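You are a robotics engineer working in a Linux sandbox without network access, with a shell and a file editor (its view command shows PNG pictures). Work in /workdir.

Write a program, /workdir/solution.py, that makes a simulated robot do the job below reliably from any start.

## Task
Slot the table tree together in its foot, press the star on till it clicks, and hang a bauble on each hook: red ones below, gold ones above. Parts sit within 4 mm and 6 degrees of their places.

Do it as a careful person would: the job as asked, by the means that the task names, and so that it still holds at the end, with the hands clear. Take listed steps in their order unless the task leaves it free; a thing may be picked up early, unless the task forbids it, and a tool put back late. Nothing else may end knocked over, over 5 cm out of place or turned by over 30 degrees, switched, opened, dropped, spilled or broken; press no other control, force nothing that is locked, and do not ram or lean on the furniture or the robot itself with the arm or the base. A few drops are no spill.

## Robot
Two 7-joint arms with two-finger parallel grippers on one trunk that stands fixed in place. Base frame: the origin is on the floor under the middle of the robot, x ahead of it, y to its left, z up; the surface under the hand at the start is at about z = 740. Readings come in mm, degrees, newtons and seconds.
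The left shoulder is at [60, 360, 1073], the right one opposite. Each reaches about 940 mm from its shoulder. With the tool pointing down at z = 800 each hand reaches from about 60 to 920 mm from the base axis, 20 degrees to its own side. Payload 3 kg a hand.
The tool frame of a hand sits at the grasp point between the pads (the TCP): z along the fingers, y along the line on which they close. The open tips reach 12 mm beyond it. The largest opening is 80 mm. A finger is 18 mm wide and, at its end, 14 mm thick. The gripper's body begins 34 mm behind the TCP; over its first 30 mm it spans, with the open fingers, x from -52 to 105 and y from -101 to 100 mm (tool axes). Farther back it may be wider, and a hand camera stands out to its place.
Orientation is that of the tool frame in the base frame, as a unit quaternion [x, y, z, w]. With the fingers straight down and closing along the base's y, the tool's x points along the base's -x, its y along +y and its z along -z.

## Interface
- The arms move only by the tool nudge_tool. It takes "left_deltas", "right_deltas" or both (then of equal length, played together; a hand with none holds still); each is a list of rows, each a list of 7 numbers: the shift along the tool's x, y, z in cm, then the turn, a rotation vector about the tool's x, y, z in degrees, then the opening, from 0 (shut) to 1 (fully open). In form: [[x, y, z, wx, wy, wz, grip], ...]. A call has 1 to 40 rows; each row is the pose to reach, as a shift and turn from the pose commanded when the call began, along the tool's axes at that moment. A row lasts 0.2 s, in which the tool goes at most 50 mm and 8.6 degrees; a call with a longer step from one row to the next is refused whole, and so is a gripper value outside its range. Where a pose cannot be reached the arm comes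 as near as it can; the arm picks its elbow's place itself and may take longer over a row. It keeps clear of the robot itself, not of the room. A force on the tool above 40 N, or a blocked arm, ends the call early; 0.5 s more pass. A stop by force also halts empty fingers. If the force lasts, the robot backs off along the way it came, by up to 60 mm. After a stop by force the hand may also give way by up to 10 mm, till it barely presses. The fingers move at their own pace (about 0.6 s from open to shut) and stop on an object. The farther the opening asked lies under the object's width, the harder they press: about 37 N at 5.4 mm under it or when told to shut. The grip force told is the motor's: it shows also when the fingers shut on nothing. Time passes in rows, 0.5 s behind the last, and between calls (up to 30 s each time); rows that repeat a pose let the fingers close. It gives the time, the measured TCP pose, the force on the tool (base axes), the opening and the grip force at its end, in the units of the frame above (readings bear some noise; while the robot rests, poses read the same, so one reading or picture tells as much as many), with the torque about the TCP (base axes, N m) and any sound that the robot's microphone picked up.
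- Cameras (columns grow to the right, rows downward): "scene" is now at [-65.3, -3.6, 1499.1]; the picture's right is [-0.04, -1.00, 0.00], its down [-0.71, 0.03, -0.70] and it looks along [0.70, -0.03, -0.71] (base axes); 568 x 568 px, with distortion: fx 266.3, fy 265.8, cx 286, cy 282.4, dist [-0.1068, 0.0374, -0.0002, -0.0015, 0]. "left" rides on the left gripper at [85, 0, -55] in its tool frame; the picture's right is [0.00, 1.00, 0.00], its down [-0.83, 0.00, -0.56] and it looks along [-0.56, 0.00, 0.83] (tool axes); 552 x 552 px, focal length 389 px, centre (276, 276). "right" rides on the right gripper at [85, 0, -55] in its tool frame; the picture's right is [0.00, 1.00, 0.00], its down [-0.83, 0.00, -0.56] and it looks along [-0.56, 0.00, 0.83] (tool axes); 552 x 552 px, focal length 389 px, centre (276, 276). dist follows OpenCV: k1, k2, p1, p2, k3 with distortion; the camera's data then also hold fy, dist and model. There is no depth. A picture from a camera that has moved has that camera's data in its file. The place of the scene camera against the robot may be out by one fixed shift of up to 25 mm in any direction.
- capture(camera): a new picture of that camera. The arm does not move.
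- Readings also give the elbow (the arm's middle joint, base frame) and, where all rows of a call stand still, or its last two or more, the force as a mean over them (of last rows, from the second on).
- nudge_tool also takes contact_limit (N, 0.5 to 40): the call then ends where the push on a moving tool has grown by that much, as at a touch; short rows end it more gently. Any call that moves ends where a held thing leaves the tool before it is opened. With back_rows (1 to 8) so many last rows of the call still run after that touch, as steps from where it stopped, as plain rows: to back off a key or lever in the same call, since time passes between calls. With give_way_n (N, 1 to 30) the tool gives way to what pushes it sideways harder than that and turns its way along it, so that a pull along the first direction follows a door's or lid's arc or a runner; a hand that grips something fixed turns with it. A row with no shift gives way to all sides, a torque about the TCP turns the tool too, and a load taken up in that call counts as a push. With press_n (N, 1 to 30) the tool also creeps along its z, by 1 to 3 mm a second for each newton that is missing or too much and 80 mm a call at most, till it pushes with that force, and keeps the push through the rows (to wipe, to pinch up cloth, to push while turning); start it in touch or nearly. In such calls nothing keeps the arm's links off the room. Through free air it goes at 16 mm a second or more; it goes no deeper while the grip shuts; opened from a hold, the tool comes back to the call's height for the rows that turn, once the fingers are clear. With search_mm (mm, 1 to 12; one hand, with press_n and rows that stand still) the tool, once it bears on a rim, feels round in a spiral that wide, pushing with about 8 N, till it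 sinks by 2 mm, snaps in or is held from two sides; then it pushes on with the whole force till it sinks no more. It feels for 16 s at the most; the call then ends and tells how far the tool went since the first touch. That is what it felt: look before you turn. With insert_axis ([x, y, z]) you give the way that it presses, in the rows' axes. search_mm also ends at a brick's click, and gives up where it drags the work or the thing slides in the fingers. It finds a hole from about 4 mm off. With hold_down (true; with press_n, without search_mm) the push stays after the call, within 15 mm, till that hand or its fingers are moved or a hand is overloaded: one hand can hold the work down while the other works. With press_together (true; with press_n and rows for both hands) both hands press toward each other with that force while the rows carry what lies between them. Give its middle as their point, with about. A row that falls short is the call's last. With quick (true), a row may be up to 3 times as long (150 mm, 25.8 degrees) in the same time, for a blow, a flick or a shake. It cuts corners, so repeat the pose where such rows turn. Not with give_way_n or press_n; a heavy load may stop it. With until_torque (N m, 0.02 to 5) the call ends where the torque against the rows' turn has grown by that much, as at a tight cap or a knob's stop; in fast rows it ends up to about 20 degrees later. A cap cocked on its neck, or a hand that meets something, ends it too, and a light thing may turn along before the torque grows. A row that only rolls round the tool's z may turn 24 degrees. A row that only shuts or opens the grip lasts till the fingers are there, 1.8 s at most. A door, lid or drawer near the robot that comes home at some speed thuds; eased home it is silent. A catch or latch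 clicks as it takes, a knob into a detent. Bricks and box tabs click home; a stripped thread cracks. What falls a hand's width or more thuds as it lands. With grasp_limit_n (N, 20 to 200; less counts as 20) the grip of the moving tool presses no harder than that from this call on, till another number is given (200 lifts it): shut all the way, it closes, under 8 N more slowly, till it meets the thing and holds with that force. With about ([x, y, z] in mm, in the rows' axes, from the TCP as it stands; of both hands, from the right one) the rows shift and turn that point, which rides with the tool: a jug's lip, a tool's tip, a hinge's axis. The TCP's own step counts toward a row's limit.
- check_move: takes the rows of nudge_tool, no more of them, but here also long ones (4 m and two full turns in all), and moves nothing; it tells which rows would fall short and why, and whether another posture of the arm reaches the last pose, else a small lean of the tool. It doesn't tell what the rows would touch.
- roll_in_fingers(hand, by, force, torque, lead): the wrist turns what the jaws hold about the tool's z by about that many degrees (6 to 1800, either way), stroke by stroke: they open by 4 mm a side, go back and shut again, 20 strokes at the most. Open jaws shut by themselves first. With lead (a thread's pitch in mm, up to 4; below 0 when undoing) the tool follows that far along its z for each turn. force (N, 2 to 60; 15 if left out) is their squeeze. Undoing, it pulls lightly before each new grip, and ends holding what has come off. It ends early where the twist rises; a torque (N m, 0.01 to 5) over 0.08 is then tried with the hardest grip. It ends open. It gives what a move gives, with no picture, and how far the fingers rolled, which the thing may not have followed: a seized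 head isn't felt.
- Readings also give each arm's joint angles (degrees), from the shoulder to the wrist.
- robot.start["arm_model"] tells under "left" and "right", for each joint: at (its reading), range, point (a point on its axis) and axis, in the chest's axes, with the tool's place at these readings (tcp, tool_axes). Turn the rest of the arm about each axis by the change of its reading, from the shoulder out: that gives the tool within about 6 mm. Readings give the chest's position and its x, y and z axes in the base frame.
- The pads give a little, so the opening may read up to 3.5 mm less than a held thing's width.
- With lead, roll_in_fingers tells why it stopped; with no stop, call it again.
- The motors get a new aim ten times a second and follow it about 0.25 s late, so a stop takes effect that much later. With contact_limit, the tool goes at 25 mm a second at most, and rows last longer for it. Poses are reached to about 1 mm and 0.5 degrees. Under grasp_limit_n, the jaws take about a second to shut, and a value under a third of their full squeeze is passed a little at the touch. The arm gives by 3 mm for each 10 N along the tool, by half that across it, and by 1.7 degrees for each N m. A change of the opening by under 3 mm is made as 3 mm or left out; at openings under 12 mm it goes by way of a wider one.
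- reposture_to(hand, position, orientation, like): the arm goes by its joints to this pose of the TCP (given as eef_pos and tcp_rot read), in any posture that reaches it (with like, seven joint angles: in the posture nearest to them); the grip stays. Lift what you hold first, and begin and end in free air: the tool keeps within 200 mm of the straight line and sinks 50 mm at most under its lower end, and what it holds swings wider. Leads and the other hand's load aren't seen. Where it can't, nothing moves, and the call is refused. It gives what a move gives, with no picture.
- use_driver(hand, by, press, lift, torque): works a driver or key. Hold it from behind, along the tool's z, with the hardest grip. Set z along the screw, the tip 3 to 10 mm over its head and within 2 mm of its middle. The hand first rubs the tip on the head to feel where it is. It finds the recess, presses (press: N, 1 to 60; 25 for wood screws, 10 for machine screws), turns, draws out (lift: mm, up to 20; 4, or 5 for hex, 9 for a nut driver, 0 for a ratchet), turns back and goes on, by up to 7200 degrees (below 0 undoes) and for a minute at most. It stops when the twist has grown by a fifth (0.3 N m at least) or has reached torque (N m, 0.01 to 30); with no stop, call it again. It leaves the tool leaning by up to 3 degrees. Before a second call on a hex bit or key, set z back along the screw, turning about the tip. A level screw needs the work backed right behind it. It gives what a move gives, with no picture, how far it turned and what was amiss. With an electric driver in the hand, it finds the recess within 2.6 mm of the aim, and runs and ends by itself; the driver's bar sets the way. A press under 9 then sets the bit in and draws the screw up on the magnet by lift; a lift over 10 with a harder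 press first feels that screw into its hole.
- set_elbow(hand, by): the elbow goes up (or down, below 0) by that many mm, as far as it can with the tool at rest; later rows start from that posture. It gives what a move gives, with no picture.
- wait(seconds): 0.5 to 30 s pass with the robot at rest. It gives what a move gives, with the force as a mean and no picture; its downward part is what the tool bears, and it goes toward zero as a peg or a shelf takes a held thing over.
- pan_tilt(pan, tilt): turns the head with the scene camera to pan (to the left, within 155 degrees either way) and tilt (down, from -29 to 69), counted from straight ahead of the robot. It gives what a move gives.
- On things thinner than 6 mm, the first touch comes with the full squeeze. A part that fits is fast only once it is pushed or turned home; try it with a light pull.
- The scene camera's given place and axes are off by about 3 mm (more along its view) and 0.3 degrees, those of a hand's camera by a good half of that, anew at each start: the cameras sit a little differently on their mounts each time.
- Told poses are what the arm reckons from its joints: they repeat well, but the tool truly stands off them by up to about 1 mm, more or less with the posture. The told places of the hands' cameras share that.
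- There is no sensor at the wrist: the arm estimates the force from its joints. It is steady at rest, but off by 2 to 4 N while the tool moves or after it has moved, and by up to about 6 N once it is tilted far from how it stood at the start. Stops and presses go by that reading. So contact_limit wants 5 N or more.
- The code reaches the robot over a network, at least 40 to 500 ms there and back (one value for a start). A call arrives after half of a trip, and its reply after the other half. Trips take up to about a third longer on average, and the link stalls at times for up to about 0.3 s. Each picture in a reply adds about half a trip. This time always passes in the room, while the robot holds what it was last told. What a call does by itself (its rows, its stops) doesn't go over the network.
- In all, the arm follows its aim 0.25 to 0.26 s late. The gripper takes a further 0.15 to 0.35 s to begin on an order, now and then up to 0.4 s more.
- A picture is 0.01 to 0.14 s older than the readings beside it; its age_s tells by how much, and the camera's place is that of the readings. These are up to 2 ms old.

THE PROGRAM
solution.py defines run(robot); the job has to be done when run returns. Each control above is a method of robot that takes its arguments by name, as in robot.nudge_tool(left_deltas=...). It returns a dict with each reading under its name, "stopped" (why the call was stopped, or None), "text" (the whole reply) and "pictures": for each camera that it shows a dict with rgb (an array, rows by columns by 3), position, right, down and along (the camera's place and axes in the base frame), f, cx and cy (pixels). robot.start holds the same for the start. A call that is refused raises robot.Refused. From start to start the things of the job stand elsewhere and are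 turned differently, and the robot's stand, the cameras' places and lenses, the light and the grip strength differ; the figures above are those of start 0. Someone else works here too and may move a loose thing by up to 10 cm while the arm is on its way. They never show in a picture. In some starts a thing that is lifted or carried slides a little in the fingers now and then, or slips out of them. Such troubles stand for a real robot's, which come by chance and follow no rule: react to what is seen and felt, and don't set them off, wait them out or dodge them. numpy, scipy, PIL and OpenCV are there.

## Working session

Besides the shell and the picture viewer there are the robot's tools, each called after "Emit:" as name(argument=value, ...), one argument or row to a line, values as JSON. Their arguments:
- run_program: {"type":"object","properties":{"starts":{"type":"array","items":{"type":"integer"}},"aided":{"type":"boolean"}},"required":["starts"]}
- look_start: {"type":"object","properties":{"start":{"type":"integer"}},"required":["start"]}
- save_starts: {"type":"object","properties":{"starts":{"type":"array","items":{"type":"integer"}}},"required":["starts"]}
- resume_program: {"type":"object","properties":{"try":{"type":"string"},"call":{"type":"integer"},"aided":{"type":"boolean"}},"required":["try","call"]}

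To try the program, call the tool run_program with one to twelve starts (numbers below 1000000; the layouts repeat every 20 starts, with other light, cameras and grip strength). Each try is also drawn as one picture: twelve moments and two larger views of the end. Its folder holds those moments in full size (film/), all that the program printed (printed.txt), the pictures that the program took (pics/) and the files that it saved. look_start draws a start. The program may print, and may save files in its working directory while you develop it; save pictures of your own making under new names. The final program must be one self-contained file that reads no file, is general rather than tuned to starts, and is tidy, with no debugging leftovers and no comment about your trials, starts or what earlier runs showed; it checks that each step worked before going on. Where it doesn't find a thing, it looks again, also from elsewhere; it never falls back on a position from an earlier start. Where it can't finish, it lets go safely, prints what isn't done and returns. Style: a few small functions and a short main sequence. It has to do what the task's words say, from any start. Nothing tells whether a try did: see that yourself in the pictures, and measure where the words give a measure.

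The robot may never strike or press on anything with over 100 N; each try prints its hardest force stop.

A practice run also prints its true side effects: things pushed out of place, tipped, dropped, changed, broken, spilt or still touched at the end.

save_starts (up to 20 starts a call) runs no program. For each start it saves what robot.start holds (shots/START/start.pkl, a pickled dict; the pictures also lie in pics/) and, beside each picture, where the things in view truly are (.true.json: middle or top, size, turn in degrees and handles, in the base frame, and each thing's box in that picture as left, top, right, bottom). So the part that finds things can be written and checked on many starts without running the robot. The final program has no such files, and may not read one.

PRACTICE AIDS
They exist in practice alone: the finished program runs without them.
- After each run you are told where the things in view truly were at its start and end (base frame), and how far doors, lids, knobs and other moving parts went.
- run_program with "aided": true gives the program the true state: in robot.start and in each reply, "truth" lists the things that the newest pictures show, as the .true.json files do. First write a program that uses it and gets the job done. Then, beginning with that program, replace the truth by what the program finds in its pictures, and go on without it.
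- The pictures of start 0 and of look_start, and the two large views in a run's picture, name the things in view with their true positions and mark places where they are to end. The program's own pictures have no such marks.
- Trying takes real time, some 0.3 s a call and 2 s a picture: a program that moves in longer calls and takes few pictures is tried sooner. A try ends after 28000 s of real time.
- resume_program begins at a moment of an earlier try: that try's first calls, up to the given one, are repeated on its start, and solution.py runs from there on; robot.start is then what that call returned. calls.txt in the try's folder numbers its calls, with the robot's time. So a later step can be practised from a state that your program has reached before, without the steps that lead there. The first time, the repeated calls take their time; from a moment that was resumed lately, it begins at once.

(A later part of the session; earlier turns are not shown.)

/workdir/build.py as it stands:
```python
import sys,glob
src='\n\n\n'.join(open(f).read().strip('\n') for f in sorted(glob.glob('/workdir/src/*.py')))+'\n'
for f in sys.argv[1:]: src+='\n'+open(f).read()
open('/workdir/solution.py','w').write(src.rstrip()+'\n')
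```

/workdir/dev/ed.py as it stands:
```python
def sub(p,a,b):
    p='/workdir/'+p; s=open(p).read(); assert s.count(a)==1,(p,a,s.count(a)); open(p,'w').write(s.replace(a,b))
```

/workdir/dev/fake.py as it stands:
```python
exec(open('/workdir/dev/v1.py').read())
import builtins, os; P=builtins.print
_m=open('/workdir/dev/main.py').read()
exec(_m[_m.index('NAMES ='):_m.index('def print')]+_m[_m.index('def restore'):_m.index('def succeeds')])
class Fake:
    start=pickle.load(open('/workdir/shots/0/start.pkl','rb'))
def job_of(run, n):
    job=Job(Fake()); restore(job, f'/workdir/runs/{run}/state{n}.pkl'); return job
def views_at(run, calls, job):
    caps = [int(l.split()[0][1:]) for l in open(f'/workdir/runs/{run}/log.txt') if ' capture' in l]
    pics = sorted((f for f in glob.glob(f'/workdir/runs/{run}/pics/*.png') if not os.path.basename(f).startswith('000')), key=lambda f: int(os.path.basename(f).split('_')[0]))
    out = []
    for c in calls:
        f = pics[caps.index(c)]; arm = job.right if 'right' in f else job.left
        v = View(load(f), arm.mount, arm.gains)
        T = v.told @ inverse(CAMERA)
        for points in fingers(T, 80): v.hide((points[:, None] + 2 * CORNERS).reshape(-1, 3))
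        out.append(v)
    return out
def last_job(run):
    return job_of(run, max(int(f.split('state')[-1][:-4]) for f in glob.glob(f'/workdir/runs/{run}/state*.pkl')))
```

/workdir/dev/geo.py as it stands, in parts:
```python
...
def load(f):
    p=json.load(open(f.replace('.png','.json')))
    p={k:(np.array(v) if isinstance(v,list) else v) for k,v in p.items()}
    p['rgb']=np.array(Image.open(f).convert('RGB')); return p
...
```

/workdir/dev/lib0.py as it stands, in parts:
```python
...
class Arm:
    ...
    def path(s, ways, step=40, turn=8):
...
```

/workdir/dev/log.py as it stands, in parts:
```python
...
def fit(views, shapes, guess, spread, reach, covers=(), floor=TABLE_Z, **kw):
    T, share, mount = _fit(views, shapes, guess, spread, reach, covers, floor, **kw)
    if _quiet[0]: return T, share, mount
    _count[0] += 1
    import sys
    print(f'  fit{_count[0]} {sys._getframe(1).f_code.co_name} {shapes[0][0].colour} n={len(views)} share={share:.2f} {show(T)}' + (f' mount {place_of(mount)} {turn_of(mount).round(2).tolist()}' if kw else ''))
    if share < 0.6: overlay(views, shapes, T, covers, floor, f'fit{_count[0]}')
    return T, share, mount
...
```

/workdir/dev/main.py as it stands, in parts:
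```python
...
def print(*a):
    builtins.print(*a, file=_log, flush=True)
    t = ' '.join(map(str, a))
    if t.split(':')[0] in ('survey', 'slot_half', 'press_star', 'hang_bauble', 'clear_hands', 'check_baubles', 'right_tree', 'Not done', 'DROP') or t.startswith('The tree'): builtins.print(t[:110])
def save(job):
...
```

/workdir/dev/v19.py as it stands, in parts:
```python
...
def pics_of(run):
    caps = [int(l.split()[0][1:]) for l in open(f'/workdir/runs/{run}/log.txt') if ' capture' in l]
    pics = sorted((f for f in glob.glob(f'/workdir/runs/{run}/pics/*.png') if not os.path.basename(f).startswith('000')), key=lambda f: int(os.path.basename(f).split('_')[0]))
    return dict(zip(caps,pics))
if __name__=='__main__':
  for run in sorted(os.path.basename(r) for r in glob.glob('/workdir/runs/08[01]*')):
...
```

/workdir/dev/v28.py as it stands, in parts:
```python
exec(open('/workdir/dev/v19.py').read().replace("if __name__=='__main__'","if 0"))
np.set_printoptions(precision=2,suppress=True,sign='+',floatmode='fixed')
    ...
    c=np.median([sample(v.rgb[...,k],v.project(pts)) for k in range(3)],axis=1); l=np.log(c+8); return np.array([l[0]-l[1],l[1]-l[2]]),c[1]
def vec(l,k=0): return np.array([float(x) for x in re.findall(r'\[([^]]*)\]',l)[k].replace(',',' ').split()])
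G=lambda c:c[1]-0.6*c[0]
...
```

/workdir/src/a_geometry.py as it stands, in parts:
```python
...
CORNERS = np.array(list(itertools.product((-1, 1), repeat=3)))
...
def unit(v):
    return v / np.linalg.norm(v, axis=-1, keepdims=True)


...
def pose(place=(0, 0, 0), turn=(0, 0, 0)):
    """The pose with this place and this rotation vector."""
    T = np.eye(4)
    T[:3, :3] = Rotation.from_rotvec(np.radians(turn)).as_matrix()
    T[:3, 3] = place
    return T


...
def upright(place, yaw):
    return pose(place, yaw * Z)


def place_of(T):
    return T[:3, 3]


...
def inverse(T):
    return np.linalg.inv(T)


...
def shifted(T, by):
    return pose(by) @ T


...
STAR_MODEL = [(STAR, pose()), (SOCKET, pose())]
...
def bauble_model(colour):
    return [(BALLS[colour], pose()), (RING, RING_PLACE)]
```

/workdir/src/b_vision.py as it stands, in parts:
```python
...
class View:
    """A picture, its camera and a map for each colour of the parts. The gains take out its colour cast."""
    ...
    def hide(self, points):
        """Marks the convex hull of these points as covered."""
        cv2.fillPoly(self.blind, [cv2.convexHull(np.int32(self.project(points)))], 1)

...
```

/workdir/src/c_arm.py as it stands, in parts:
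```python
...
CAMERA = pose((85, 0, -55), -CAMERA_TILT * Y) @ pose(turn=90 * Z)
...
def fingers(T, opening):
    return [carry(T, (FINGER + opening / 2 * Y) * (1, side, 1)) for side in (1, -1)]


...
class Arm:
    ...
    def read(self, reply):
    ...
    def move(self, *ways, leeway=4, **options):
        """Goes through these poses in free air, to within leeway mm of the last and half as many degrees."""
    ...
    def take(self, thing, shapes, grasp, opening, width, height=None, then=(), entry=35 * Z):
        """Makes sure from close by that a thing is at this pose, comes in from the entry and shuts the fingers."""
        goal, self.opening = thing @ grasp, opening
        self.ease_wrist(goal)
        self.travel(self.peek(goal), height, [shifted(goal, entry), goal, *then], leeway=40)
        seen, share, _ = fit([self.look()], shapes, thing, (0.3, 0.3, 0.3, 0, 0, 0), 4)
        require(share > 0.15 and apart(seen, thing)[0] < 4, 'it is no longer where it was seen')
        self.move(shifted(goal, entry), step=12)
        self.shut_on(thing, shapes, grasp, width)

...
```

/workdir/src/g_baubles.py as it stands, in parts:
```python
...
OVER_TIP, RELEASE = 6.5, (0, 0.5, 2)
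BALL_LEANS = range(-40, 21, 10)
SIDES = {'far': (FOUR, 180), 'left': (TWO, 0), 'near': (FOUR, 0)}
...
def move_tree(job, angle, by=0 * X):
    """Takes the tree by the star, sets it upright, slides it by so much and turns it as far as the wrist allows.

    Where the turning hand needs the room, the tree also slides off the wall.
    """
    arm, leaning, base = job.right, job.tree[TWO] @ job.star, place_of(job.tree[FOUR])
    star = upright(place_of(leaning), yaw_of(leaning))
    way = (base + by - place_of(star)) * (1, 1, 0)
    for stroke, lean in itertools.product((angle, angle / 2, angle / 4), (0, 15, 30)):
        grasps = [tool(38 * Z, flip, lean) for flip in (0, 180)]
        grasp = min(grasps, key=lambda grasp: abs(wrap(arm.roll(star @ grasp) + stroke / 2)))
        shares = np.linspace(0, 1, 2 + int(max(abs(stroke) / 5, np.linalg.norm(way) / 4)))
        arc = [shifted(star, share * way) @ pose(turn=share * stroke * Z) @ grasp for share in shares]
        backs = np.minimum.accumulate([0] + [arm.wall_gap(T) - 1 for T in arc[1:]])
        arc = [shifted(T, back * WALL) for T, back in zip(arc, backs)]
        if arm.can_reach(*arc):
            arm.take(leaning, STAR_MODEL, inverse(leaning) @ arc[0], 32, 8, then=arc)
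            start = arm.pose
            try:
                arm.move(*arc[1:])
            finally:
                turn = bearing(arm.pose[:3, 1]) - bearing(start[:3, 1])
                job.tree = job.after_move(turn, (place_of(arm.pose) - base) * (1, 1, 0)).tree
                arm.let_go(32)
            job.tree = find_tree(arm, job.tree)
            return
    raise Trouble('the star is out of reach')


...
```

```bash
cd /workdir && grep "TRUE\|^==" runs/086_start130/log.txt | tail -14 | cut -c1-150; grep -h "take gold" runs/08[146]*/log.txt | awk '$8>900 || $9>900' | sed 's/.*share=//' | cut -c1-4 | sort | tr '\n' ' '; sed -n '/== hang_bauble \[.near., .red/,/== hang_bauble \[.near., .gold/p' runs/086_start130/log.txt | grep -v "capture\| check" | sed 's/ q=\[[^]]*\]//; s/  */ /g' | cut -c1-150 | sed -n '8,28p'
```

```text
== hang_bauble ['left', 'red'] call 315 t 597.8
  TRUE [z795 r78 y-4 t0] [z855 r62 y-1 t0]
== hang_bauble ['left', 'gold'] call 374 t 698.1
  TRUE [z795 r75 y-1 t1] [z795 r79 y0 t1] [z855 r62 y0 t1]
== hang_bauble ['near', 'red'] call 416 t 768.3
  TRUE [z795 r75 y-1 t1] [z855 r62 y0 t1] [z795 r79 y0 t1] [z855 r62 y0 t1]
== hang_bauble ['near', 'gold'] call 491 t 894.4
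  TRUE [z795 r75 y0 t0] [z796 r74 y2 t9] [z855 r61 y-1 t1] [z795 r79 y1 t1] [z855 r62 y0 t1]
== right_tree [] call 541 t 974.9
  TRUE [z795 r75 y0 t0] [z796 r74 y2 t9] [z855 r61 y-1 t1] [z855 r61 y1 t1] [z795 r79 y1 t1] [z855 r62 y0 t1]
== check_baubles [] call 547 t 983.5
  TRUE [z795 r75 y0 t0] [z796 r74 y2 t9] [z855 r61 y-1 t1] [z855 r61 y1 t1] [z795 r79 y1 t1] [z855 r62 y0 t1]
== clear_hands [] call 558 t 1002.8
  TRUE [z795 r75 y0 t0] [z796 r74 y2 t9] [z855 r61 y-1 t1] [z855 r61 y1 t1] [z795 r79 y1 t1] [z855 r62 y0 t1]
0.12 0.12 0.15 0.26 0.28 0.34 0.36 0.36 0.37 0.38 0.38 0.38 0.39 0.39 0.39 0.40 0.40 0.41 0.41 0.41 0.41 0.41 0.42 0.43 0.43 0.43 0.43 0.43 0.44 0.45 0.45 0.45 0.45 0.45 0.45 0.45 0.45 0.45 0.46 0.46 0.46 0.46 0.46 0.47 0.48 0.49 0.49 0.50 0.50 0.50 0.50 0.52 0.54 0.55 0.55 0.55 0.55 0.55 0.57 0.58 0.59 0.59 0.61 0.61 0.61 0.61 0.62 0.63 0.65 0.67 0.67 0.68 0.68 0.70 0.71 0.71 0.72 0.72 0.72 0.73 0.73 0.73 0.75 0.78 0.81 0.82 0.85 0.86 0.86 0.87 0.87 0.88 0.90 0.94  #424 t=782.1 r 11 p=[332.3, -118.3, 959.3] F=[-1.4, -0.5, 0.9] w=79.7 
 #427 t=786.7 r 13 p=[388.9, -201.3, 957.9] F=[-2.0, -0.8, 1.0] w=79.7 
 spot_baubles r[451. -22. 766.]y116t90 g[488. -69. 766.]y-144t2
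 #430 t=792.0 r 10 p=[436.8, -23.2, 858.6] F=[-1.5, 0.2, 0.3] w=79.7 
 #433 t=796.1 r 11 p=[450.0, -40.0, 858.7] F=[-0.4, 0.6, 0.9] w=79.7 
 spot_baubles r[451. -22. 765.]y37t0 g[489. -70. 764.]y-142t2
 #437 t=802.6 r 15 p=[728.4, -23.4, 1043.4] F=[-0.7, 1.5, 0.3] w=32.3 
 fit56 take gold n=1 share=0.63 [727.4 -23. 945.8] yaw 44.0 tilt [-0.2 -0. ]
 #439 t=804.8 r 3 p=[727.2, -21.8, 1018.6] F=[-0.7, -0.3, -0.4] w=32.3 
 #440 t=807.3 r 8 {'contact_limit': 10} p=[727.4, -24.1, 984.0] F=[-0.7, 0.8, -0.1] w=32.3 
 #441 GRIP right w=8.0 t=809.4 p=[727.3, -24.1, 984.1]
 #441 t=809.4 r 4 p=[727.3, -24.1, 984.1] F=[-0.8, 0.9, -0.1] w=8.0 
 #442 t=813.1 r 14 p=[727.7, -23.2, 984.4] F=[-0.8, 0.0, -0.4] w=8.0 
 #443 t=815.2 r 4 p=[727.6, -23.2, 984.4] F=[-0.8, 0.1, -0.4] w=32.0 
 #444 t=816.8 r 3 p=[727.3, -23.2, 1029.0] F=[-2.8, 1.5, -0.3] w=32.0 
 #446 t=820.9 r 14 p=[601.6, -146.4, 1019.9] F=[-0.3, 0.1, 0.2] w=79.8 
 #449 t=825.2 r 11 p=[547.9, -12.8, 1019.3] F=[-1.0, -0.5, 0.4] w=79.8 
 fit_halves 0.88 four [727. -22.8 745.7] yaw -127.6 tilt [ 0.1 -0.1] two [727.5 -22.3 746.5] yaw 141.9 tilt [-0.2 0. ]
 #452 t=829.6 r 11 p=[332.4, -117.0, 959.1] F=[-2.0, -0.8, 1.8] w=79.8 
 #455 t=834.1 r 13 p=[389.0, -202.4, 959.2] F=[-1.0, 1.5, -0.5] w=79.8 
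 spot_baubles r[452. -22. 766.]y117t87 g[488. -70. 766.]y-143t1
```

View /workdir/runs/086_start128/fit23.jpg

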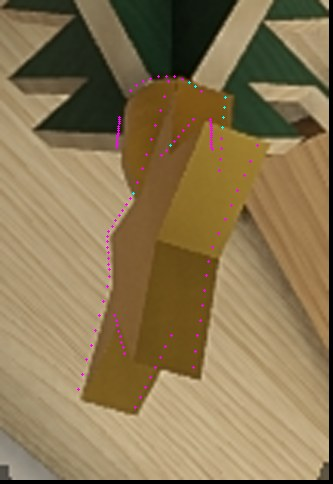

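```bash
cd /workdir && cat > dev/v29.py <<'E'
exec(open('/workdir/dev/v19.py').read().replace("if __name__=='__main__'","if 0"))
def vec(l,k=0): return np.array([float(x) for x in re.findall(r'\[([^]]*)\]',l)[k].replace(',',' ').split()])
res=[]
for run in sorted(os.path.basename(r) for r in glob.glob('/workdir/runs/08[146]*')):
    if run=='084_start120': continue
    L=open(f'/workdir/runs/{run}/log.txt').read().splitlines(); pics=pics_of(run); job=last_job(run); step=''
    for i,l in enumerate(L):
        if l.startswith('=='): step=l
        m=re.search(r'fit\d+ take (gold|red)',l)
        if not m: continue
        w=float([x for x in L[i-4:i] if ' w=' in x][-1].split('w=')[1].split()[0])
        v=View(load(pics[int(L[i-1].split()[0][1:])]), job.right.mount); T=v.told@inverse(CAMERA)
        for points in fingers(T, w): v.hide((points[:, None] + 2 * CORNERS).reshape(-1, 3))
        if np.abs(vec(l,1)).max()>8: continue
        thing=upright(vec(l),float(l.split('yaw ')[1].split()[0]))@pose(turn=[*vec(l,1),0])
        star=thing[2,3]>900 or 'press_star' in step
        shapes=STAR_MODEL if star else bauble_model(m[1])
        row=[]
        for sp in (0.3,1):
            for off in (0,2,8,30):
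                g=shifted(thing,off*v.pose[:3,0])
                seen,share,_=fit([v],shapes,g,(sp,sp,sp,0,0,0),4)
                d=place_of(seen)-place_of(g); ray=unit(place_of(g)-place_of(v.pose))
                row+=[share,np.linalg.norm(d),np.linalg.norm(np.cross(d,ray))]
        res.append([star+(thing[2,3]>780)*2]+row)
res=np.array(res); np.set_printoptions(precision=2,suppress=True,linewidth=200)
for k in range(4):
    r=res[res[:,0]==k][:,1:]; P(['bauble','star','hung','star on top'][k],len(r))
    for j,n in enumerate(itertools.product((0.3,1),(0,2,8,30))): x=r[:,3*j:3*j+3]; P(' ',n,'share',np.percentile(x[:,0],[0,10,50,100]),'d',x[:,1].max().round(1),'pass',np.mean((x[:,0]>.15)&(x[:,1]<4)).round(2),np.mean((x[:,0]>.2)&(x[:,2]<4)).round(2))
E
python dev/v29.py
```

```text
bauble 107
  (0.3, 0) share [0.55 0.67 0.75 0.9 ] d 0.5 pass 1.0 1.0
  (0.3, 2) share [0.12 0.2  0.26 0.78] d 1.8 pass 0.99 0.92
  (0.3, 8) share [0.01 0.02 0.06 0.13] d 0.1 pass 0.0 0.0
  (0.3, 30) share [0.   0.   0.   0.05] d 0.1 pass 0.0 0.0
  (1, 0) share [0.55 0.68 0.76 0.9 ] d 1.0 pass 1.0 1.0
  (1, 2) share [0.48 0.67 0.75 0.9 ] d 2.5 pass 1.0 1.0
  (1, 8) share [0.   0.04 0.07 0.17] d 1.7 pass 0.04 0.0
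  (1, 30) share [0.   0.   0.   0.06] d 1.1 pass 0.0 0.0
star 20
  (0.3, 0) share [0.55 0.65 0.7  0.75] d 0.3 pass 1.0 1.0
  (0.3, 2) share [0.12 0.16 0.23 0.65] d 1.4 pass 0.95 0.65
  (0.3, 8) share [0.06 0.08 0.11 0.17] d 0.2 pass 0.25 0.0
  (0.3, 30) share [0. 0. 0. 0.] d 0.0 pass 0.0 0.0
  (1, 0) share [0.54 0.64 0.71 0.74] d 0.8 pass 1.0 1.0
  (1, 2) share [0.53 0.64 0.7  0.75] d 2.2 pass 1.0 1.0
  (1, 8) share [0.08 0.08 0.12 0.23] d 1.9 pass 0.35 0.1
  (1, 30) share [0. 0. 0. 0.] d 0.0 pass 0.0 0.0
hung 17
  (0.3, 0) share [0.33 0.35 0.44 0.52] d 0.4 pass 1.0 1.0
  (0.3, 2) share [0.16 0.17 0.22 0.41] d 0.5 pass 1.0 0.59
  (0.3, 8) share [0.02 0.03 0.06 0.09] d 0.1 pass 0.0 0.0
  (0.3, 30) share [0.   0.   0.   0.02] d 0.0 pass 0.0 0.0
  (1, 0) share [0.37 0.39 0.45 0.6 ] d 1.4 pass 1.0 1.0
  (1, 2) share [0.29 0.33 0.37 0.55] d 2.5 pass 1.0 1.0
  (1, 8) share [0.04 0.05 0.08 0.12] d 1.5 pass 0.0 0.0
  (1, 30) share [0.   0.   0.   0.02] d 0.7 pass 0.0 0.0
star on top 63
  (0.3, 0) share [0.2  0.37 0.47 0.72] d 0.4 pass 1.0 1.0
  (0.3, 2) share [0.02 0.06 0.21 0.39] d 1.3 pass 0.67 0.54
  (0.3, 8) share [0.01 0.03 0.1  0.24] d 0.3 pass 0.33 0.1
  (0.3, 30) share [0.   0.   0.   0.13] d 0.2 pass 0.0 0.0
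  (1, 0) share [0.31 0.41 0.49 0.73] d 1.4 pass 1.0 1.0
  (1, 2) share [0.17 0.34 0.45 0.74] d 2.2 pass 1.0 0.98
  (1, 8) share [0.1  0.14 0.17 0.24] d 2.2 pass 0.86 0.17
  (1, 30) share [0.   0.   0.   0.13] d 1.0 pass 0.0 0.0
```

```bash
cd /workdir && python - <<'E'
exec(open('/workdir/dev/ed.py').read())
sub('src/c_arm.py','thing, (0.3, 0.3, 0.3, 0, 0, 0), 4)','thing, (1, 1, 1, 0, 0, 0), 4)')
sub('src/g_baubles.py','''        shares = np.linspace(0, 1, 2 + int(max(abs(stroke) / 5, np.linalg.norm(way) / 4)))
''','')
sub('src/g_baubles.py','for share in shares]','for share in EASED]')
sub('src/g_baubles.py','''BALL_LEANS =''','''EASED = (1 - np.cos(np.linspace(0, np.pi, 40))) / 2
BALL_LEANS =''')
sub('src/g_baubles.py','''arm.move(*arc[1:])''','''arm.move(*arc[1:], turn=8.5)''')
E
cat > dev/cams.py <<'E'
import pickle,glob,numpy as np,cv2,sys
rows=[]
for d in glob.glob('/workdir/shots/*'):
    s=int(d.split('/')[-1]); st=pickle.load(open(d+'/start.pkl','rb'))
    for c in ('left','right','scene'):
        im=np.float32(st['pictures'][c]['rgb']); l=np.log(cv2.blur(im,(5,5))+8); g=im[...,1]
        hp=g-cv2.GaussianBlur(g,(0,0),1); sm=cv2.GaussianBlur(g,(0,0),3); gr=lambda a:np.hypot(*np.gradient(a))
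        rows.append((s,c,np.median(l[...,0]-l[...,1]),np.median(l[...,1]-l[...,2]),np.log(np.median(g)),np.percentile(cv2.blur(np.abs(hp),(15,15)),20),np.log(np.percentile(gr(g),99.7)/np.percentile(gr(sm),99.3))))
for c in ('left','right','scene'):
    r=np.array([(x[0],*x[2:]) for x in rows if x[1]==c])
    for k in range(20): m=r[:,0]%20==k; r[m,1:]-=np.median(r[m,1:],0)
    for j,n in enumerate(('r-g','g-b','bright','noise','sharp')):
        o=r[np.argsort(r[:,j+1])]; f=lambda o:' '.join(f'{int(x[0])}:{x[j+1]:+.2f}' for x in o)
        print(c,n,f'sd {o[:,j+1].std():.3f}',f(o[:3]),'|',f(o[-3:]))
E
```

```text
(no output)
```

Emit:
save_starts(
  starts=[320,321,322,323,324,325,326,327,328,329,330,331,332,333,334,335,336,337,338,339],
)

```text
shots/320: start.pkl, pics/000_scene.true.json, pics/000_right.true.json, pics/000_left.true.json
shots/321: start.pkl, pics/000_scene.true.json, pics/000_right.true.json, pics/000_left.true.json
shots/322: start.pkl, pics/000_scene.true.json, pics/000_right.true.json, pics/000_left.true.json
shots/323: start.pkl, pics/000_scene.true.json, pics/000_right.true.json, pics/000_left.true.json
shots/324: start.pkl, pics/000_scene.true.json, pics/000_right.true.json, pics/000_left.true.json
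shots/325: start.pkl, pics/000_scene.true.json, pics/000_right.true.json, pics/000_left.true.json
shots/326: start.pkl, pics/000_scene.true.json, pics/000_right.true.json, pics/000_left.true.json
shots/327: start.pkl, pics/000_scene.true.json, pics/000_right.true.json, pics/000_left.true.json
shots/328: start.pkl, pics/000_scene.true.json, pics/000_right.true.json, pics/000_left.true.json
shots/329: start.pkl, pics/000_scene.true.json, pics/000_right.true.json, pics/000_left.true.json
shots/330: start.pkl, pics/000_scene.true.json, pics/000_right.true.json, pics/000_left.true.json
shots/331: start.pkl, pics/000_scene.true.json, pics/000_right.true.json, pics/000_left.true.json
shots/332: start.pkl, pics/000_scene.true.json, pics/000_right.true.json, pics/000_left.true.json
shots/333: start.pkl, pics/000_scene.true.json, pics/000_right.true.json, pics/000_left.true.json
shots/334: start.pkl, pics/000_scene.true.json, pics/000_right.true.json, pics/000_left.true.json
shots/335: start.pkl, pics/000_scene.true.json, pics/000_right.true.json, pics/000_left.true.json
shots/336: start.pkl, pics/000_scene.true.json, pics/000_right.true.json, pics/000_left.true.json
shots/337: start.pkl, pics/000_scene.true.json, pics/000_right.true.json, pics/000_left.true.json
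shots/338: start.pkl, pics/000_scene.true.json, pics/000_right.true.json, pics/000_left.true.json
shots/339: start.pkl, pics/000_scene.true.json, pics/000_right.true.json, pics/000_left.true.json
```

Emit:
save_starts(
  starts=[340,341,342,343,344,345,346,347,348,349,350,351,352,353,354,355,356,357,358,359],
)

```text
shots/340: start.pkl, pics/000_scene.true.json, pics/000_right.true.json, pics/000_left.true.json
shots/341: start.pkl, pics/000_scene.true.json, pics/000_right.true.json, pics/000_left.true.json
shots/342: start.pkl, pics/000_scene.true.json, pics/000_right.true.json, pics/000_left.true.json
shots/343: start.pkl, pics/000_scene.true.json, pics/000_right.true.json, pics/000_left.true.json
shots/344: start.pkl, pics/000_scene.true.json, pics/000_right.true.json, pics/000_left.true.json
shots/345: start.pkl, pics/000_scene.true.json, pics/000_right.true.json, pics/000_left.true.json
shots/346: start.pkl, pics/000_scene.true.json, pics/000_right.true.json, pics/000_left.true.json
shots/347: start.pkl, pics/000_scene.true.json, pics/000_right.true.json, pics/000_left.true.json
shots/348: start.pkl, pics/000_scene.true.json, pics/000_right.true.json, pics/000_left.true.json
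shots/349: start.pkl, pics/000_scene.true.json, pics/000_right.true.json, pics/000_left.true.json
shots/350: start.pkl, pics/000_scene.true.json, pics/000_right.true.json, pics/000_left.true.json
shots/351: start.pkl, pics/000_scene.true.json, pics/000_right.true.json, pics/000_left.true.json
shots/352: start.pkl, pics/000_scene.true.json, pics/000_right.true.json, pics/000_left.true.json
shots/353: start.pkl, pics/000_scene.true.json, pics/000_right.true.json, pics/000_left.true.json
shots/354: start.pkl, pics/000_scene.true.json, pics/000_right.true.json, pics/000_left.true.json
shots/355: start.pkl, pics/000_scene.true.json, pics/000_right.true.json, pics/000_left.true.json
shots/356: start.pkl, pics/000_scene.true.json, pics/000_right.true.json, pics/000_left.true.json
shots/357: start.pkl, pics/000_scene.true.json, pics/000_right.true.json, pics/000_left.true.json
shots/358: start.pkl, pics/000_scene.true.json, pics/000_right.true.json, pics/000_left.true.json
shots/359: start.pkl, pics/000_scene.true.json, pics/000_right.true.json, pics/000_left.true.json
```

Emit:
save_starts(
  starts=[360,361,362,363,364,365,366,367,368,369,370,371,372,373,374,375,376,377,378,379],
)

```text
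shots/360: start.pkl, pics/000_scene.true.json, pics/000_right.true.json, pics/000_left.true.json
shots/361: start.pkl, pics/000_scene.true.json, pics/000_right.true.json, pics/000_left.true.json
shots/362: start.pkl, pics/000_scene.true.json, pics/000_right.true.json, pics/000_left.true.json
shots/363: start.pkl, pics/000_scene.true.json, pics/000_right.true.json, pics/000_left.true.json
shots/364: start.pkl, pics/000_scene.true.json, pics/000_right.true.json, pics/000_left.true.json
shots/365: start.pkl, pics/000_scene.true.json, pics/000_right.true.json, pics/000_left.true.json
shots/366: start.pkl, pics/000_scene.true.json, pics/000_right.true.json, pics/000_left.true.json
shots/367: start.pkl, pics/000_scene.true.json, pics/000_right.true.json, pics/000_left.true.json
shots/368: start.pkl, pics/000_scene.true.json, pics/000_right.true.json, pics/000_left.true.json
shots/369: start.pkl, pics/000_scene.true.json, pics/000_right.true.json, pics/000_left.true.json
shots/370: start.pkl, pics/000_scene.true.json, pics/000_right.true.json, pics/000_left.true.json
shots/371: start.pkl, pics/000_scene.true.json, pics/000_right.true.json, pics/000_left.true.json
shots/372: start.pkl, pics/000_scene.true.json, pics/000_right.true.json, pics/000_left.true.json
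shots/373: start.pkl, pics/000_scene.true.json, pics/000_right.true.json, pics/000_left.true.json
shots/374: start.pkl, pics/000_scene.true.json, pics/000_right.true.json, pics/000_left.true.json
shots/375: start.pkl, pics/000_scene.true.json, pics/000_right.true.json, pics/000_left.true.json
shots/376: start.pkl, pics/000_scene.true.json, pics/000_right.true.json, pics/000_left.true.json
shots/377: start.pkl, pics/000_scene.true.json, pics/000_right.true.json, pics/000_left.true.json
shots/378: start.pkl, pics/000_scene.true.json, pics/000_right.true.json, pics/000_left.true.json
shots/379: start.pkl, pics/000_scene.true.json, pics/000_right.true.json, pics/000_left.true.json
```

Emit:
save_starts(
  starts=[380,381,382,383,384,385,386,387,388,389,390,391,392,393,394,395,396,397,398,399],
)

```text
shots/380: start.pkl, pics/000_scene.true.json, pics/000_right.true.json, pics/000_left.true.json
shots/381: start.pkl, pics/000_scene.true.json, pics/000_right.true.json, pics/000_left.true.json
shots/382: start.pkl, pics/000_scene.true.json, pics/000_right.true.json, pics/000_left.true.json
shots/383: start.pkl, pics/000_scene.true.json, pics/000_right.true.json, pics/000_left.true.json
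shots/384: start.pkl, pics/000_scene.true.json, pics/000_right.true.json, pics/000_left.true.json
shots/385: start.pkl, pics/000_scene.true.json, pics/000_right.true.json, pics/000_left.true.json
shots/386: start.pkl, pics/000_scene.true.json, pics/000_right.true.json, pics/000_left.true.json
shots/387: start.pkl, pics/000_scene.true.json, pics/000_right.true.json, pics/000_left.true.json
shots/388: start.pkl, pics/000_scene.true.json, pics/000_right.true.json, pics/000_left.true.json
shots/389: start.pkl, pics/000_scene.true.json, pics/000_right.true.json, pics/000_left.true.json
shots/390: start.pkl, pics/000_scene.true.json, pics/000_right.true.json, pics/000_left.true.json
shots/391: start.pkl, pics/000_scene.true.json, pics/000_right.true.json, pics/000_left.true.json
shots/392: start.pkl, pics/000_scene.true.json, pics/000_right.true.json, pics/000_left.true.json
shots/393: start.pkl, pics/000_scene.true.json, pics/000_right.true.json, pics/000_left.true.json
shots/394: start.pkl, pics/000_scene.true.json, pics/000_right.true.json, pics/000_left.true.json
shots/395: start.pkl, pics/000_scene.true.json, pics/000_right.true.json, pics/000_left.true.json
shots/396: start.pkl, pics/000_scene.true.json, pics/000_right.true.json, pics/000_left.true.json
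shots/397: start.pkl, pics/000_scene.true.json, pics/000_right.true.json, pics/000_left.true.json
shots/398: start.pkl, pics/000_scene.true.json, pics/000_right.true.json, pics/000_left.true.json
shots/399: start.pkl, pics/000_scene.true.json, pics/000_right.true.json, pics/000_left.true.json
```

Emit:
save_starts(
  starts=[400,401,402,403,404,405,406,407,408,409,410,411,412,413,414,415,416,417,418,419],
)

```text
shots/400: start.pkl, pics/000_scene.true.json, pics/000_right.true.json, pics/000_left.true.json
shots/401: start.pkl, pics/000_scene.true.json, pics/000_right.true.json, pics/000_left.true.json
shots/402: start.pkl, pics/000_scene.true.json, pics/000_right.true.json, pics/000_left.true.json
shots/403: start.pkl, pics/000_scene.true.json, pics/000_right.true.json, pics/000_left.true.json
shots/404: start.pkl, pics/000_scene.true.json, pics/000_right.true.json, pics/000_left.true.json
shots/405: start.pkl, pics/000_scene.true.json, pics/000_right.true.json, pics/000_left.true.json
shots/406: start.pkl, pics/000_scene.true.json, pics/000_right.true.json, pics/000_left.true.json
shots/407: start.pkl, pics/000_scene.true.json, pics/000_right.true.json, pics/000_left.true.json
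shots/408: start.pkl, pics/000_scene.true.json, pics/000_right.true.json, pics/000_left.true.json
shots/409: start.pkl, pics/000_scene.true.json, pics/000_right.true.json, pics/000_left.true.json
shots/410: start.pkl, pics/000_scene.true.json, pics/000_right.true.json, pics/000_left.true.json
shots/411: start.pkl, pics/000_scene.true.json, pics/000_right.true.json, pics/000_left.true.json
shots/412: start.pkl, pics/000_scene.true.json, pics/000_right.true.json, pics/000_left.true.json
shots/413: start.pkl, pics/000_scene.true.json, pics/000_right.true.json, pics/000_left.true.json
shots/414: start.pkl, pics/000_scene.true.json, pics/000_right.true.json, pics/000_left.true.json
shots/415: start.pkl, pics/000_scene.true.json, pics/000_right.true.json, pics/000_left.true.json
shots/416: start.pkl, pics/000_scene.true.json, pics/000_right.true.json, pics/000_left.true.json
shots/417: start.pkl, pics/000_scene.true.json, pics/000_right.true.json, pics/000_left.true.json
shots/418: start.pkl, pics/000_scene.true.json, pics/000_right.true.json, pics/000_left.true.json
shots/419: start.pkl, pics/000_scene.true.json, pics/000_right.true.json, pics/000_left.true.json
```

Emit:
save_starts(
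  starts=[420,421,422,423,424,425,426,427,428,429,430,431,432,433,434,435,436,437,438,439],
)

```text
shots/420: start.pkl, pics/000_scene.true.json, pics/000_right.true.json, pics/000_left.true.json
shots/421: start.pkl, pics/000_scene.true.json, pics/000_right.true.json, pics/000_left.true.json
shots/422: start.pkl, pics/000_scene.true.json, pics/000_right.true.json, pics/000_left.true.json
shots/423: start.pkl, pics/000_scene.true.json, pics/000_right.true.json, pics/000_left.true.json
shots/424: start.pkl, pics/000_scene.true.json, pics/000_right.true.json, pics/000_left.true.json
shots/425: start.pkl, pics/000_scene.true.json, pics/000_right.true.json, pics/000_left.true.json
shots/426: start.pkl, pics/000_scene.true.json, pics/000_right.true.json, pics/000_left.true.json
shots/427: start.pkl, pics/000_scene.true.json, pics/000_right.true.json, pics/000_left.true.json
shots/428: start.pkl, pics/000_scene.true.json, pics/000_right.true.json, pics/000_left.true.json
shots/429: start.pkl, pics/000_scene.true.json, pics/000_right.true.json, pics/000_left.true.json
shots/430: start.pkl, pics/000_scene.true.json, pics/000_right.true.json, pics/000_left.true.json
shots/431: start.pkl, pics/000_scene.true.json, pics/000_right.true.json, pics/000_left.true.json
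shots/432: start.pkl, pics/000_scene.true.json, pics/000_right.true.json, pics/000_left.true.json
shots/433: start.pkl, pics/000_scene.true.json, pics/000_right.true.json, pics/000_left.true.json
shots/434: start.pkl, pics/000_scene.true.json, pics/000_right.true.json, pics/000_left.true.json
shots/435: start.pkl, pics/000_scene.true.json, pics/000_right.true.json, pics/000_left.true.json
shots/436: start.pkl, pics/000_scene.true.json, pics/000_right.true.json, pics/000_left.true.json
shots/437: start.pkl, pics/000_scene.true.json, pics/000_right.true.json, pics/000_left.true.json
shots/438: start.pkl, pics/000_scene.true.json, pics/000_right.true.json, pics/000_left.true.json
shots/439: start.pkl, pics/000_scene.true.json, pics/000_right.true.json, pics/000_left.true.json
```

```bash
cd /workdir && python dev/cams.py; python build.py dev/log.py dev/main.py && python -c "import solution"
```

```text
left r-g sd 0.033 403:-0.08 367:-0.08 395:-0.08 | 5:+0.08 421:+0.09 378:+0.12
left g-b sd 0.036 308:-0.09 418:-0.09 17:-0.07 | 421:+0.07 324:+0.07 310:+0.07
left bright sd 0.114 335:-0.27 403:-0.26 0:-0.25 | 439:+0.26 17:+0.28 307:+0.32
left noise sd 0.270 416:-0.68 404:-0.61 414:-0.56 | 368:+0.64 357:+0.73 415:+0.96
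left sharp sd 0.184 338:-0.46 402:-0.43 364:-0.42 | 311:+0.35 6:+0.38 391:+0.39
right r-g sd 0.044 1:-0.14 343:-0.11 422:-0.09 | 378:+0.08 374:+0.09 304:+0.32
right g-b sd 0.059 418:-0.17 343:-0.15 389:-0.13 | 378:+0.12 424:+0.13 304:+0.16
right bright sd 0.105 342:-0.39 13:-0.31 337:-0.30 | 369:+0.21 361:+0.24 395:+0.29
right noise sd 0.302 376:-0.88 316:-0.83 423:-0.63 | 419:+0.64 373:+0.78 312:+0.83
right sharp sd 0.194 412:-0.48 315:-0.42 324:-0.39 | 19:+0.38 427:+0.43 434:+0.44
scene r-g sd 0.030 373:-0.09 422:-0.08 392:-0.08 | 397:+0.06 311:+0.06 351:+0.06
scene g-b sd 0.033 439:-0.10 418:-0.08 392:-0.07 | 324:+0.07 376:+0.07 351:+0.08
scene bright sd 0.087 369:-0.29 438:-0.21 15:-0.20 | 344:+0.22 331:+0.26 427:+0.27
scene noise sd 0.282 365:-0.63 423:-0.51 363:-0.49 | 399:+0.71 351:+0.71 411:+0.83
scene sharp sd 0.091 352:-0.30 380:-0.21 358:-0.20 | 301:+0.17 329:+0.17 335:+0.17
```

Emit:
run_program(
  starts=[131,418,343,378,304,342,412,307],
  aided=true,
)

```text
start 131: the program ran to its end; ended at 842 s after 549 calls; force stops 0; side effects: none; picture: runs/094_start131/film.png
truly, at the start (base frame, mm): tree foot middle [728.0, -5.0, 750.0], turned -158.0 degrees; four-hook tree half middle [944.0, 93.0, 844.0], turned -105.0 degrees; two-hook tree half middle [872.0, 134.0, 850.0], turned -105.0 degrees; hanging bauble middle [528.0, -88.0, 776.0], turned -134.0 degrees; hanging bauble middle [530.0, -173.0, 776.0], turned -134.0 degrees; hanging bauble middle [487.0, -132.0, 776.0], turned -134.0 degrees; hanging bauble middle [572.0, -130.0, 776.0], turned -134.0 degrees; hanging bauble middle [445.0, -175.0, 776.0], turned -134.0 degrees; hanging bauble middle [489.0, -216.0, 776.0], turned -134.0 degrees; tree star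 middle [574.0, -214.0, 785.0], turned 136.0 degrees; bauble board middle [530.0, -173.0, 751.0], turned -134.0 degrees
truly, at the end (base frame, mm): tree foot middle [726.0, 1.0, 750.0], turned -157.0 degrees; four-hook tree half middle [726.0, 1.0, 846.0], turned -157.0 degrees; two-hook tree half middle [722.0, 11.0, 852.0], turned 112.0 degrees; hanging bauble middle [657.0, -28.0, 795.0], turned -157.0 degrees; hanging bauble middle [696.0, 71.0, 795.0], turned 112.0 degrees; hanging bauble middle [702.0, 58.0, 855.0], turned 112.0 degrees; hanging bauble middle [670.0, -23.0, 855.0], turned -157.0 degrees; hanging bauble middle [795.0, 30.0, 795.0], turned 23.0 degrees; hanging bauble middle [783.0, 25.0, 855.0], turned 23.0 degrees; tree star middle [726.0, 1.0, 975.0], turned 78.0 degrees; bauble board middle [530.0, -173.0, 751.0], turned -134.0 degrees
The tree is done.

start 418: the program ran to its end; ended at 792 s after 576 calls; force stops 0; side effects: none; picture: runs/094_start418/film.png
truly, at the start (base frame, mm): tree foot middle [677.0, 27.0, 750.0], turned -146.0 degrees; four-hook tree half middle [910.0, 83.0, 844.0], turned -115.0 degrees; two-hook tree half middle [846.0, 136.0, 850.0], turned -115.0 degrees; hanging bauble middle [516.0, -99.0, 776.0], turned -145.0 degrees; hanging bauble middle [502.0, -182.0, 776.0], turned -145.0 degrees; hanging bauble middle [467.0, -133.0, 776.0], turned -145.0 degrees; hanging bauble middle [551.0, -147.0, 776.0], turned -145.0 degrees; hanging bauble middle [418.0, -168.0, 776.0], turned -145.0 degrees; hanging bauble middle [453.0, -217.0, 776.0], turned -145.0 degrees; tree star middle [537.0, -231.0, 785.0], turned 125.0 degrees; bauble board middle [502.0, -182.0, 751.0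], turned -145.0 degrees; tree board middle [880.0, 115.0, 748.0], turned -115.0 degrees
truly, at the end (base frame, mm): tree foot middle [677.0, 30.0, 750.0], turned -148.0 degrees; four-hook tree half middle [676.0, 30.0, 846.0], turned -148.0 degrees; two-hook tree half middle [670.0, 39.0, 852.0], turned 122.0 degrees; hanging bauble middle [613.0, -11.0, 795.0], turned -148.0 degrees; hanging bauble middle [636.0, 95.0, 795.0], turned 122.0 degrees; hanging bauble middle [644.0, 83.0, 855.0], turned 122.0 degrees; hanging bauble middle [625.0, -3.0, 855.0], turned -148.0 degrees; hanging bauble middle [739.0, 70.0, 795.0], turned 32.0 degrees; hanging bauble middle [728.0, 63.0, 855.0], turned 32.0 degrees; tree star middle [676.0, 30.0, 975.0], turned 79.0 degrees; bauble board middle [502.0, -182.0, 751.0], turned -145.0 degrees
The tree is done.

start 343: the program ran to its end; ended at 1332 s after 694 calls; force stops 0; side effects: none; picture: runs/094_start343/film.png
truly, at the start (base frame, mm): tree foot middle [754.0, 6.0, 750.0], turned -130.0 degrees; four-hook tree half middle [846.0, 214.0, 844.0], turned -116.0 degrees; two-hook tree half middle [784.0, 268.0, 850.0], turned -116.0 degrees; hanging bauble middle [422.0, -43.0, 776.0], turned -119.0 degrees; hanging bauble middle [445.0, -125.0, 776.0], turned -119.0 degrees; hanging bauble middle [393.0, -95.0, 776.0], turned -119.0 degrees; hanging bauble middle [474.0, -73.0, 776.0], turned -119.0 degrees; hanging bauble middle [363.0, -148.0, 776.0], turned -119.0 degrees; hanging bauble middle [415.0, -177.0, 776.0], turned -119.0 degrees; tree star middle [497.0, -154.0, 785.0], turned 151.0 degrees; bauble board middle [445.0, -125.0, 751.0], turned -119.0 degrees
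truly, at the end (base frame, mm): tree foot middle [754.0, 4.0, 750.0], turned -130.0 degrees; four-hook tree half middle [753.0, 4.0, 846.0], turned -130.0 degrees; two-hook tree half middle [745.0, 11.0, 852.0], turned 140.0 degrees; hanging bauble middle [422.0, -43.0, 776.0], turned -119.0 degrees; hanging bauble middle [445.0, -125.0, 776.0], turned -118.0 degrees; hanging bauble middle [393.0, -95.0, 776.0], turned -119.0 degrees; hanging bauble middle [474.0, -73.0, 776.0], turned -119.0 degrees; hanging bauble middle [363.0, -148.0, 776.0], turned -119.0 degrees; hanging bauble middle [415.0, -177.0, 776.0], turned -119.0 degrees; tree star middle [691.0, 126.0, 746.0], turned 19.0 degrees; bauble board middle [445.0, -125.0, 751.0], turned -119.0 degrees
slot_half: stopped in row 22 (left hand): the held thing left the tool; the commanded pose is now the measured
slot_half: stopped in row 4 (left hand): the held thing left the tool; the commanded pose is now the measured 
slot_half: the half does not show in the hand
slot_half: the half does not show in the hand
press_star: the grasp missed
press_star: the hand has no room to pick it up
press_star: the hand has no room to pick it up
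press_star: the hand has no room to pick it up
press_star: the hand has no room to pick it up
press_star: the hand has no room to pick it up
Not done: press the star on, hang a red bauble on the far side, hang a gold bauble on the far side, hang a red

start 378: the program ran to its end; ended at 861 s after 547 calls; force stops 0; side effects: none; picture: runs/094_start378/film.png
truly, at the start (base frame, mm): tree foot middle [677.0, 27.0, 750.0], turned -146.0 degrees; four-hook tree half middle [910.0, 83.0, 844.0], turned -115.0 degrees; two-hook tree half middle [846.0, 136.0, 850.0], turned -115.0 degrees; hanging bauble middle [516.0, -99.0, 776.0], turned -145.0 degrees; hanging bauble middle [502.0, -182.0, 776.0], turned -145.0 degrees; hanging bauble middle [467.0, -133.0, 776.0], turned -145.0 degrees; hanging bauble middle [551.0, -147.0, 776.0], turned -145.0 degrees; hanging bauble middle [418.0, -168.0, 776.0], turned -145.0 degrees; hanging bauble middle [453.0, -217.0, 776.0], turned -145.0 degrees; tree star middle [537.0, -231.0, 785.0], turned 125.0 degrees; bauble board middle [502.0, -182.0, 751.0], turned -145.0 degrees; tree board middle [880.0, 115.0, 748.0], turned -115.0 degrees
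truly, at the end (base frame, mm): tree foot middle [679.0, 29.0, 750.0], turned -143.0 degrees; four-hook tree half middle [679.0, 29.0, 846.0], turned -142.0 degrees; two-hook tree half middle [673.0, 38.0, 852.0], turned 127.0 degrees; hanging bauble middle [620.0, -17.0, 795.0], turned -142.0 degrees; hanging bauble middle [634.0, 90.0, 795.0], turned 127.0 degrees; hanging bauble middle [642.0, 78.0, 855.0], turned 126.0 degrees; hanging bauble middle [630.0, -9.0, 855.0], turned -142.0 degrees; hanging bauble middle [739.0, 75.0, 795.0], turned 38.0 degrees; hanging bauble middle [729.0, 68.0, 855.0], turned 38.0 degrees; tree star middle [679.0, 29.0, 975.0], turned 84.0 degrees; bauble board middle [502.0, -182.0, 751.0], turned -145.0 degrees
The tree is done.

start 304: the program ran to its end; ended at 209 s after 190 calls; force stops 0; side effects: none; picture: runs/094_start304/film.png
truly, at the start (base frame, mm): tree foot middle [722.0, 8.0, 750.0], turned -146.0 degrees; four-hook tree half middle [858.0, 118.0, 844.0], turned -167.0 degrees; two-hook tree half middle [861.0, 201.0, 850.0], turned -167.0 degrees; hanging bauble middle [605.0, -95.0, 776.0], turned -154.0 degrees; hanging bauble middle [577.0, -175.0, 776.0], turned -154.0 degrees; hanging bauble middle [551.0, -121.0, 776.0], turned -154.0 degrees; hanging bauble middle [631.0, -149.0, 776.0], turned -154.0 degrees; hanging bauble middle [497.0, -147.0, 776.0], turned -154.0 degrees; hanging bauble middle [523.0, -201.0, 776.0], turned -154.0 degrees; tree star middle [604.0, -229.0, 785.0], turned 116.0 degrees; bauble board middle [577.0, -175.0, 751.0], turned -154.0 degrees
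truly, at the end (base frame, mm): tree foot middle [722.0, 8.0, 750.0], turned -146.0 degrees; four-hook tree half middle [858.0, 118.0, 844.0], turned -167.0 degrees; two-hook tree half middle [861.0, 201.0, 850.0], turned -167.0 degrees; hanging bauble middle [605.0, -95.0, 776.0], turned -154.0 degrees; hanging bauble middle [577.0, -175.0, 776.0], turned -154.0 degrees; hanging bauble middle [551.0, -121.0, 776.0], turned -154.0 degrees; hanging bauble middle [631.0, -149.0, 776.0], turned -154.0 degrees; hanging bauble middle [497.0, -147.0, 776.0], turned -154.0 degrees; hanging bauble middle [523.0, -201.0, 776.0], turned -154.0 degrees; tree star middle [604.0, -229.0, 785.0], turned 116.0 degrees; bauble board middle [577.0, -175.0, 751.0], turned -154.0 degrees
survey: the foot is nowhere to be seen
survey: the foot is nowhere to be seen
survey: the foot is nowhere to be seen
survey: the foot is nowhere to be seen
survey: the foot is nowhere to be seen
survey: the foot is nowhere to be seen
Not done: find the foot, stand the four-hook half in the foot, slot the two-hook half in, press the star on, h

start 342: the program ran to its end; ended at 825 s after 519 calls; force stops 0; side effects: none; picture: runs/094_start342/film.png
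truly, at the start (base frame, mm): tree foot middle [706.0, 0.0, 750.0], turned -141.0 degrees; four-hook tree half middle [789.0, 175.0, 844.0], turned -149.0 degrees; two-hook tree half middle [766.0, 255.0, 850.0], turned -149.0 degrees; hanging bauble middle [485.0, -49.0, 776.0], turned -129.0 degrees; hanging bauble middle [493.0, -134.0, 776.0], turned -129.0 degrees; hanging bauble middle [447.0, -96.0, 776.0], turned -129.0 degrees; hanging bauble middle [531.0, -87.0, 776.0], turned -129.0 degrees; hanging bauble middle [408.0, -142.0, 776.0], turned -129.0 degrees; hanging bauble middle [455.0, -180.0, 776.0], turned -129.0 degrees; tree star middle [539.0, -172.0, 785.0], turned 141.0 degrees; tree board middle [782.0, 218.0, 748.0], turned -149.0 degrees; bauble board middle [493.0, -134.0, 751.0], turned -129.0 degrees
truly, at the end (base frame, mm): tree foot middle [707.0, -7.0, 750.0], turned -140.0 degrees; four-hook tree half middle [707.0, -7.0, 846.0], turned -140.0 degrees; two-hook tree half middle [700.0, 2.0, 852.0], turned 129.0 degrees; hanging bauble middle [649.0, -56.0, 795.0], turned -140.0 degrees; hanging bauble middle [657.0, 54.0, 795.0], turned 129.0 degrees; hanging bauble middle [667.0, 41.0, 855.0], turned 129.0 degrees; hanging bauble middle [659.0, -47.0, 855.0], turned -140.0 degrees; hanging bauble middle [764.0, 43.0, 795.0], turned 40.0 degrees; hanging bauble middle [755.0, 35.0, 855.0], turned 40.0 degrees; tree star middle [707.0, -7.0, 975.0], turned 79.0 degrees; bauble board middle [494.0, -134.0, 751.0], turned -129.0 degrees
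The tree is done.

start 412: the program ran to its end; ended at 1324 s after 880 calls; force stops 1, the hardest at 40 N; side effects: none; picture: runs/094_start412/film.png
truly, at the start (base frame, mm): tree foot middle [701.0, -38.0, 750.0], turned -162.0 degrees; four-hook tree half middle [861.0, 140.0, 844.0], turned -111.0 degrees; two-hook tree half middle [794.0, 189.0, 850.0], turned -111.0 degrees; hanging bauble middle [474.0, 2.0, 776.0], turned -134.0 degrees; hanging bauble middle [475.0, -83.0, 776.0], turned -134.0 degrees; hanging bauble middle [432.0, -41.0, 776.0], turned -134.0 degrees; hanging bauble middle [517.0, -40.0, 776.0], turned -134.0 degrees; hanging bauble middle [390.0, -84.0, 776.0], turned -134.0 degrees; hanging bauble middle [433.0, -126.0, 776.0], turned -134.0 degrees; tree star middle [518.0, -125.0, 785.0], turned 136.0 degrees; bauble board middle [475.0, -83.0, 751.0], turned -134.0 degrees; tree board middle [829.0, 169.0, 748.0], turned -111.0 degrees
truly, at the end (base frame, mm): tree foot middle [721.0, -40.0, 750.0], turned -136.0 degrees; four-hook tree half middle [721.0, -40.0, 846.0], turned -136.0 degrees; two-hook tree half middle [713.0, -32.0, 852.0], turned 134.0 degrees; hanging bauble middle [666.0, -92.0, 795.0], turned -137.0 degrees; hanging bauble middle [668.0, 16.0, 795.0], turned 134.0 degrees; hanging bauble middle [678.0, 4.0, 855.0], turned 134.0 degrees; hanging bauble middle [675.0, -82.0, 856.0], turned 42.0 degrees; hanging bauble middle [777.0, 13.0, 795.0], turned 45.0 degrees; hanging bauble middle [765.0, 2.0, 855.0], turned 45.0 degrees; tree star middle [721.0, -40.0, 975.0], turned 103.0 degrees; bauble board middle [476.0, -83.0, 751.0], turned -134.0 degrees
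hang_bauble: stopped in row 6 (right hand): the held thing left the tool; the commanded pose is now the measur
hang_bauble: the grasp missed
hang_bauble: the grasp missed
hang_bauble: stopped (right hand): the held thing left the tool; the commanded pose is now the measured one
The tree is done.

start 307: the program ran to its end; ended at 743 s after 526 calls; force stops 0; side effects: none; picture: runs/094_start307/film.png
truly, at the start (base frame, mm): tree foot middle [677.0, 4.0, 750.0], turned -114.0 degrees; four-hook tree half middle [930.0, 73.0, 844.0], turned -146.0 degrees; two-hook tree half middle [904.0, 152.0, 850.0], turned -146.0 degrees; hanging bauble middle [525.0, -77.0, 776.0], turned -118.0 degrees; hanging bauble middle [549.0, -158.0, 776.0], turned -118.0 degrees; hanging bauble middle [496.0, -130.0, 776.0], turned -118.0 degrees; hanging bauble middle [577.0, -105.0, 776.0], turned -118.0 degrees; hanging bauble middle [468.0, -182.0, 776.0], turned -118.0 degrees; hanging bauble middle [521.0, -211.0, 776.0], turned -118.0 degrees; tree star middle [602.0, -187.0, 785.0], turned 152.0 degrees; bauble board middle [549.0, -158.0, 751.0], turned -118.0 degrees
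truly, at the end (base frame, mm): tree foot middle [679.0, 5.0, 750.0], turned -114.0 degrees; four-hook tree half middle [679.0, 4.0, 846.0], turned -114.0 degrees; two-hook tree half middle [669.0, 9.0, 852.0], turned 155.0 degrees; hanging bauble middle [648.0, -64.0, 795.0], turned -114.0 degrees; hanging bauble middle [612.0, 36.0, 795.0], turned 155.0 degrees; hanging bauble middle [625.0, 30.0, 855.0], turned 155.0 degrees; hanging bauble middle [654.0, -53.0, 855.0], turned -107.0 degrees; hanging bauble middle [709.0, 73.0, 795.0], turned 66.0 degrees; hanging bauble middle [704.0, 61.0, 855.0], turned 66.0 degrees; tree star middle [679.0, 4.0, 975.0], turned 79.0 degrees; bauble board middle [549.0, -158.0, 751.0], turned -118.0 degrees
The tree is done.
```

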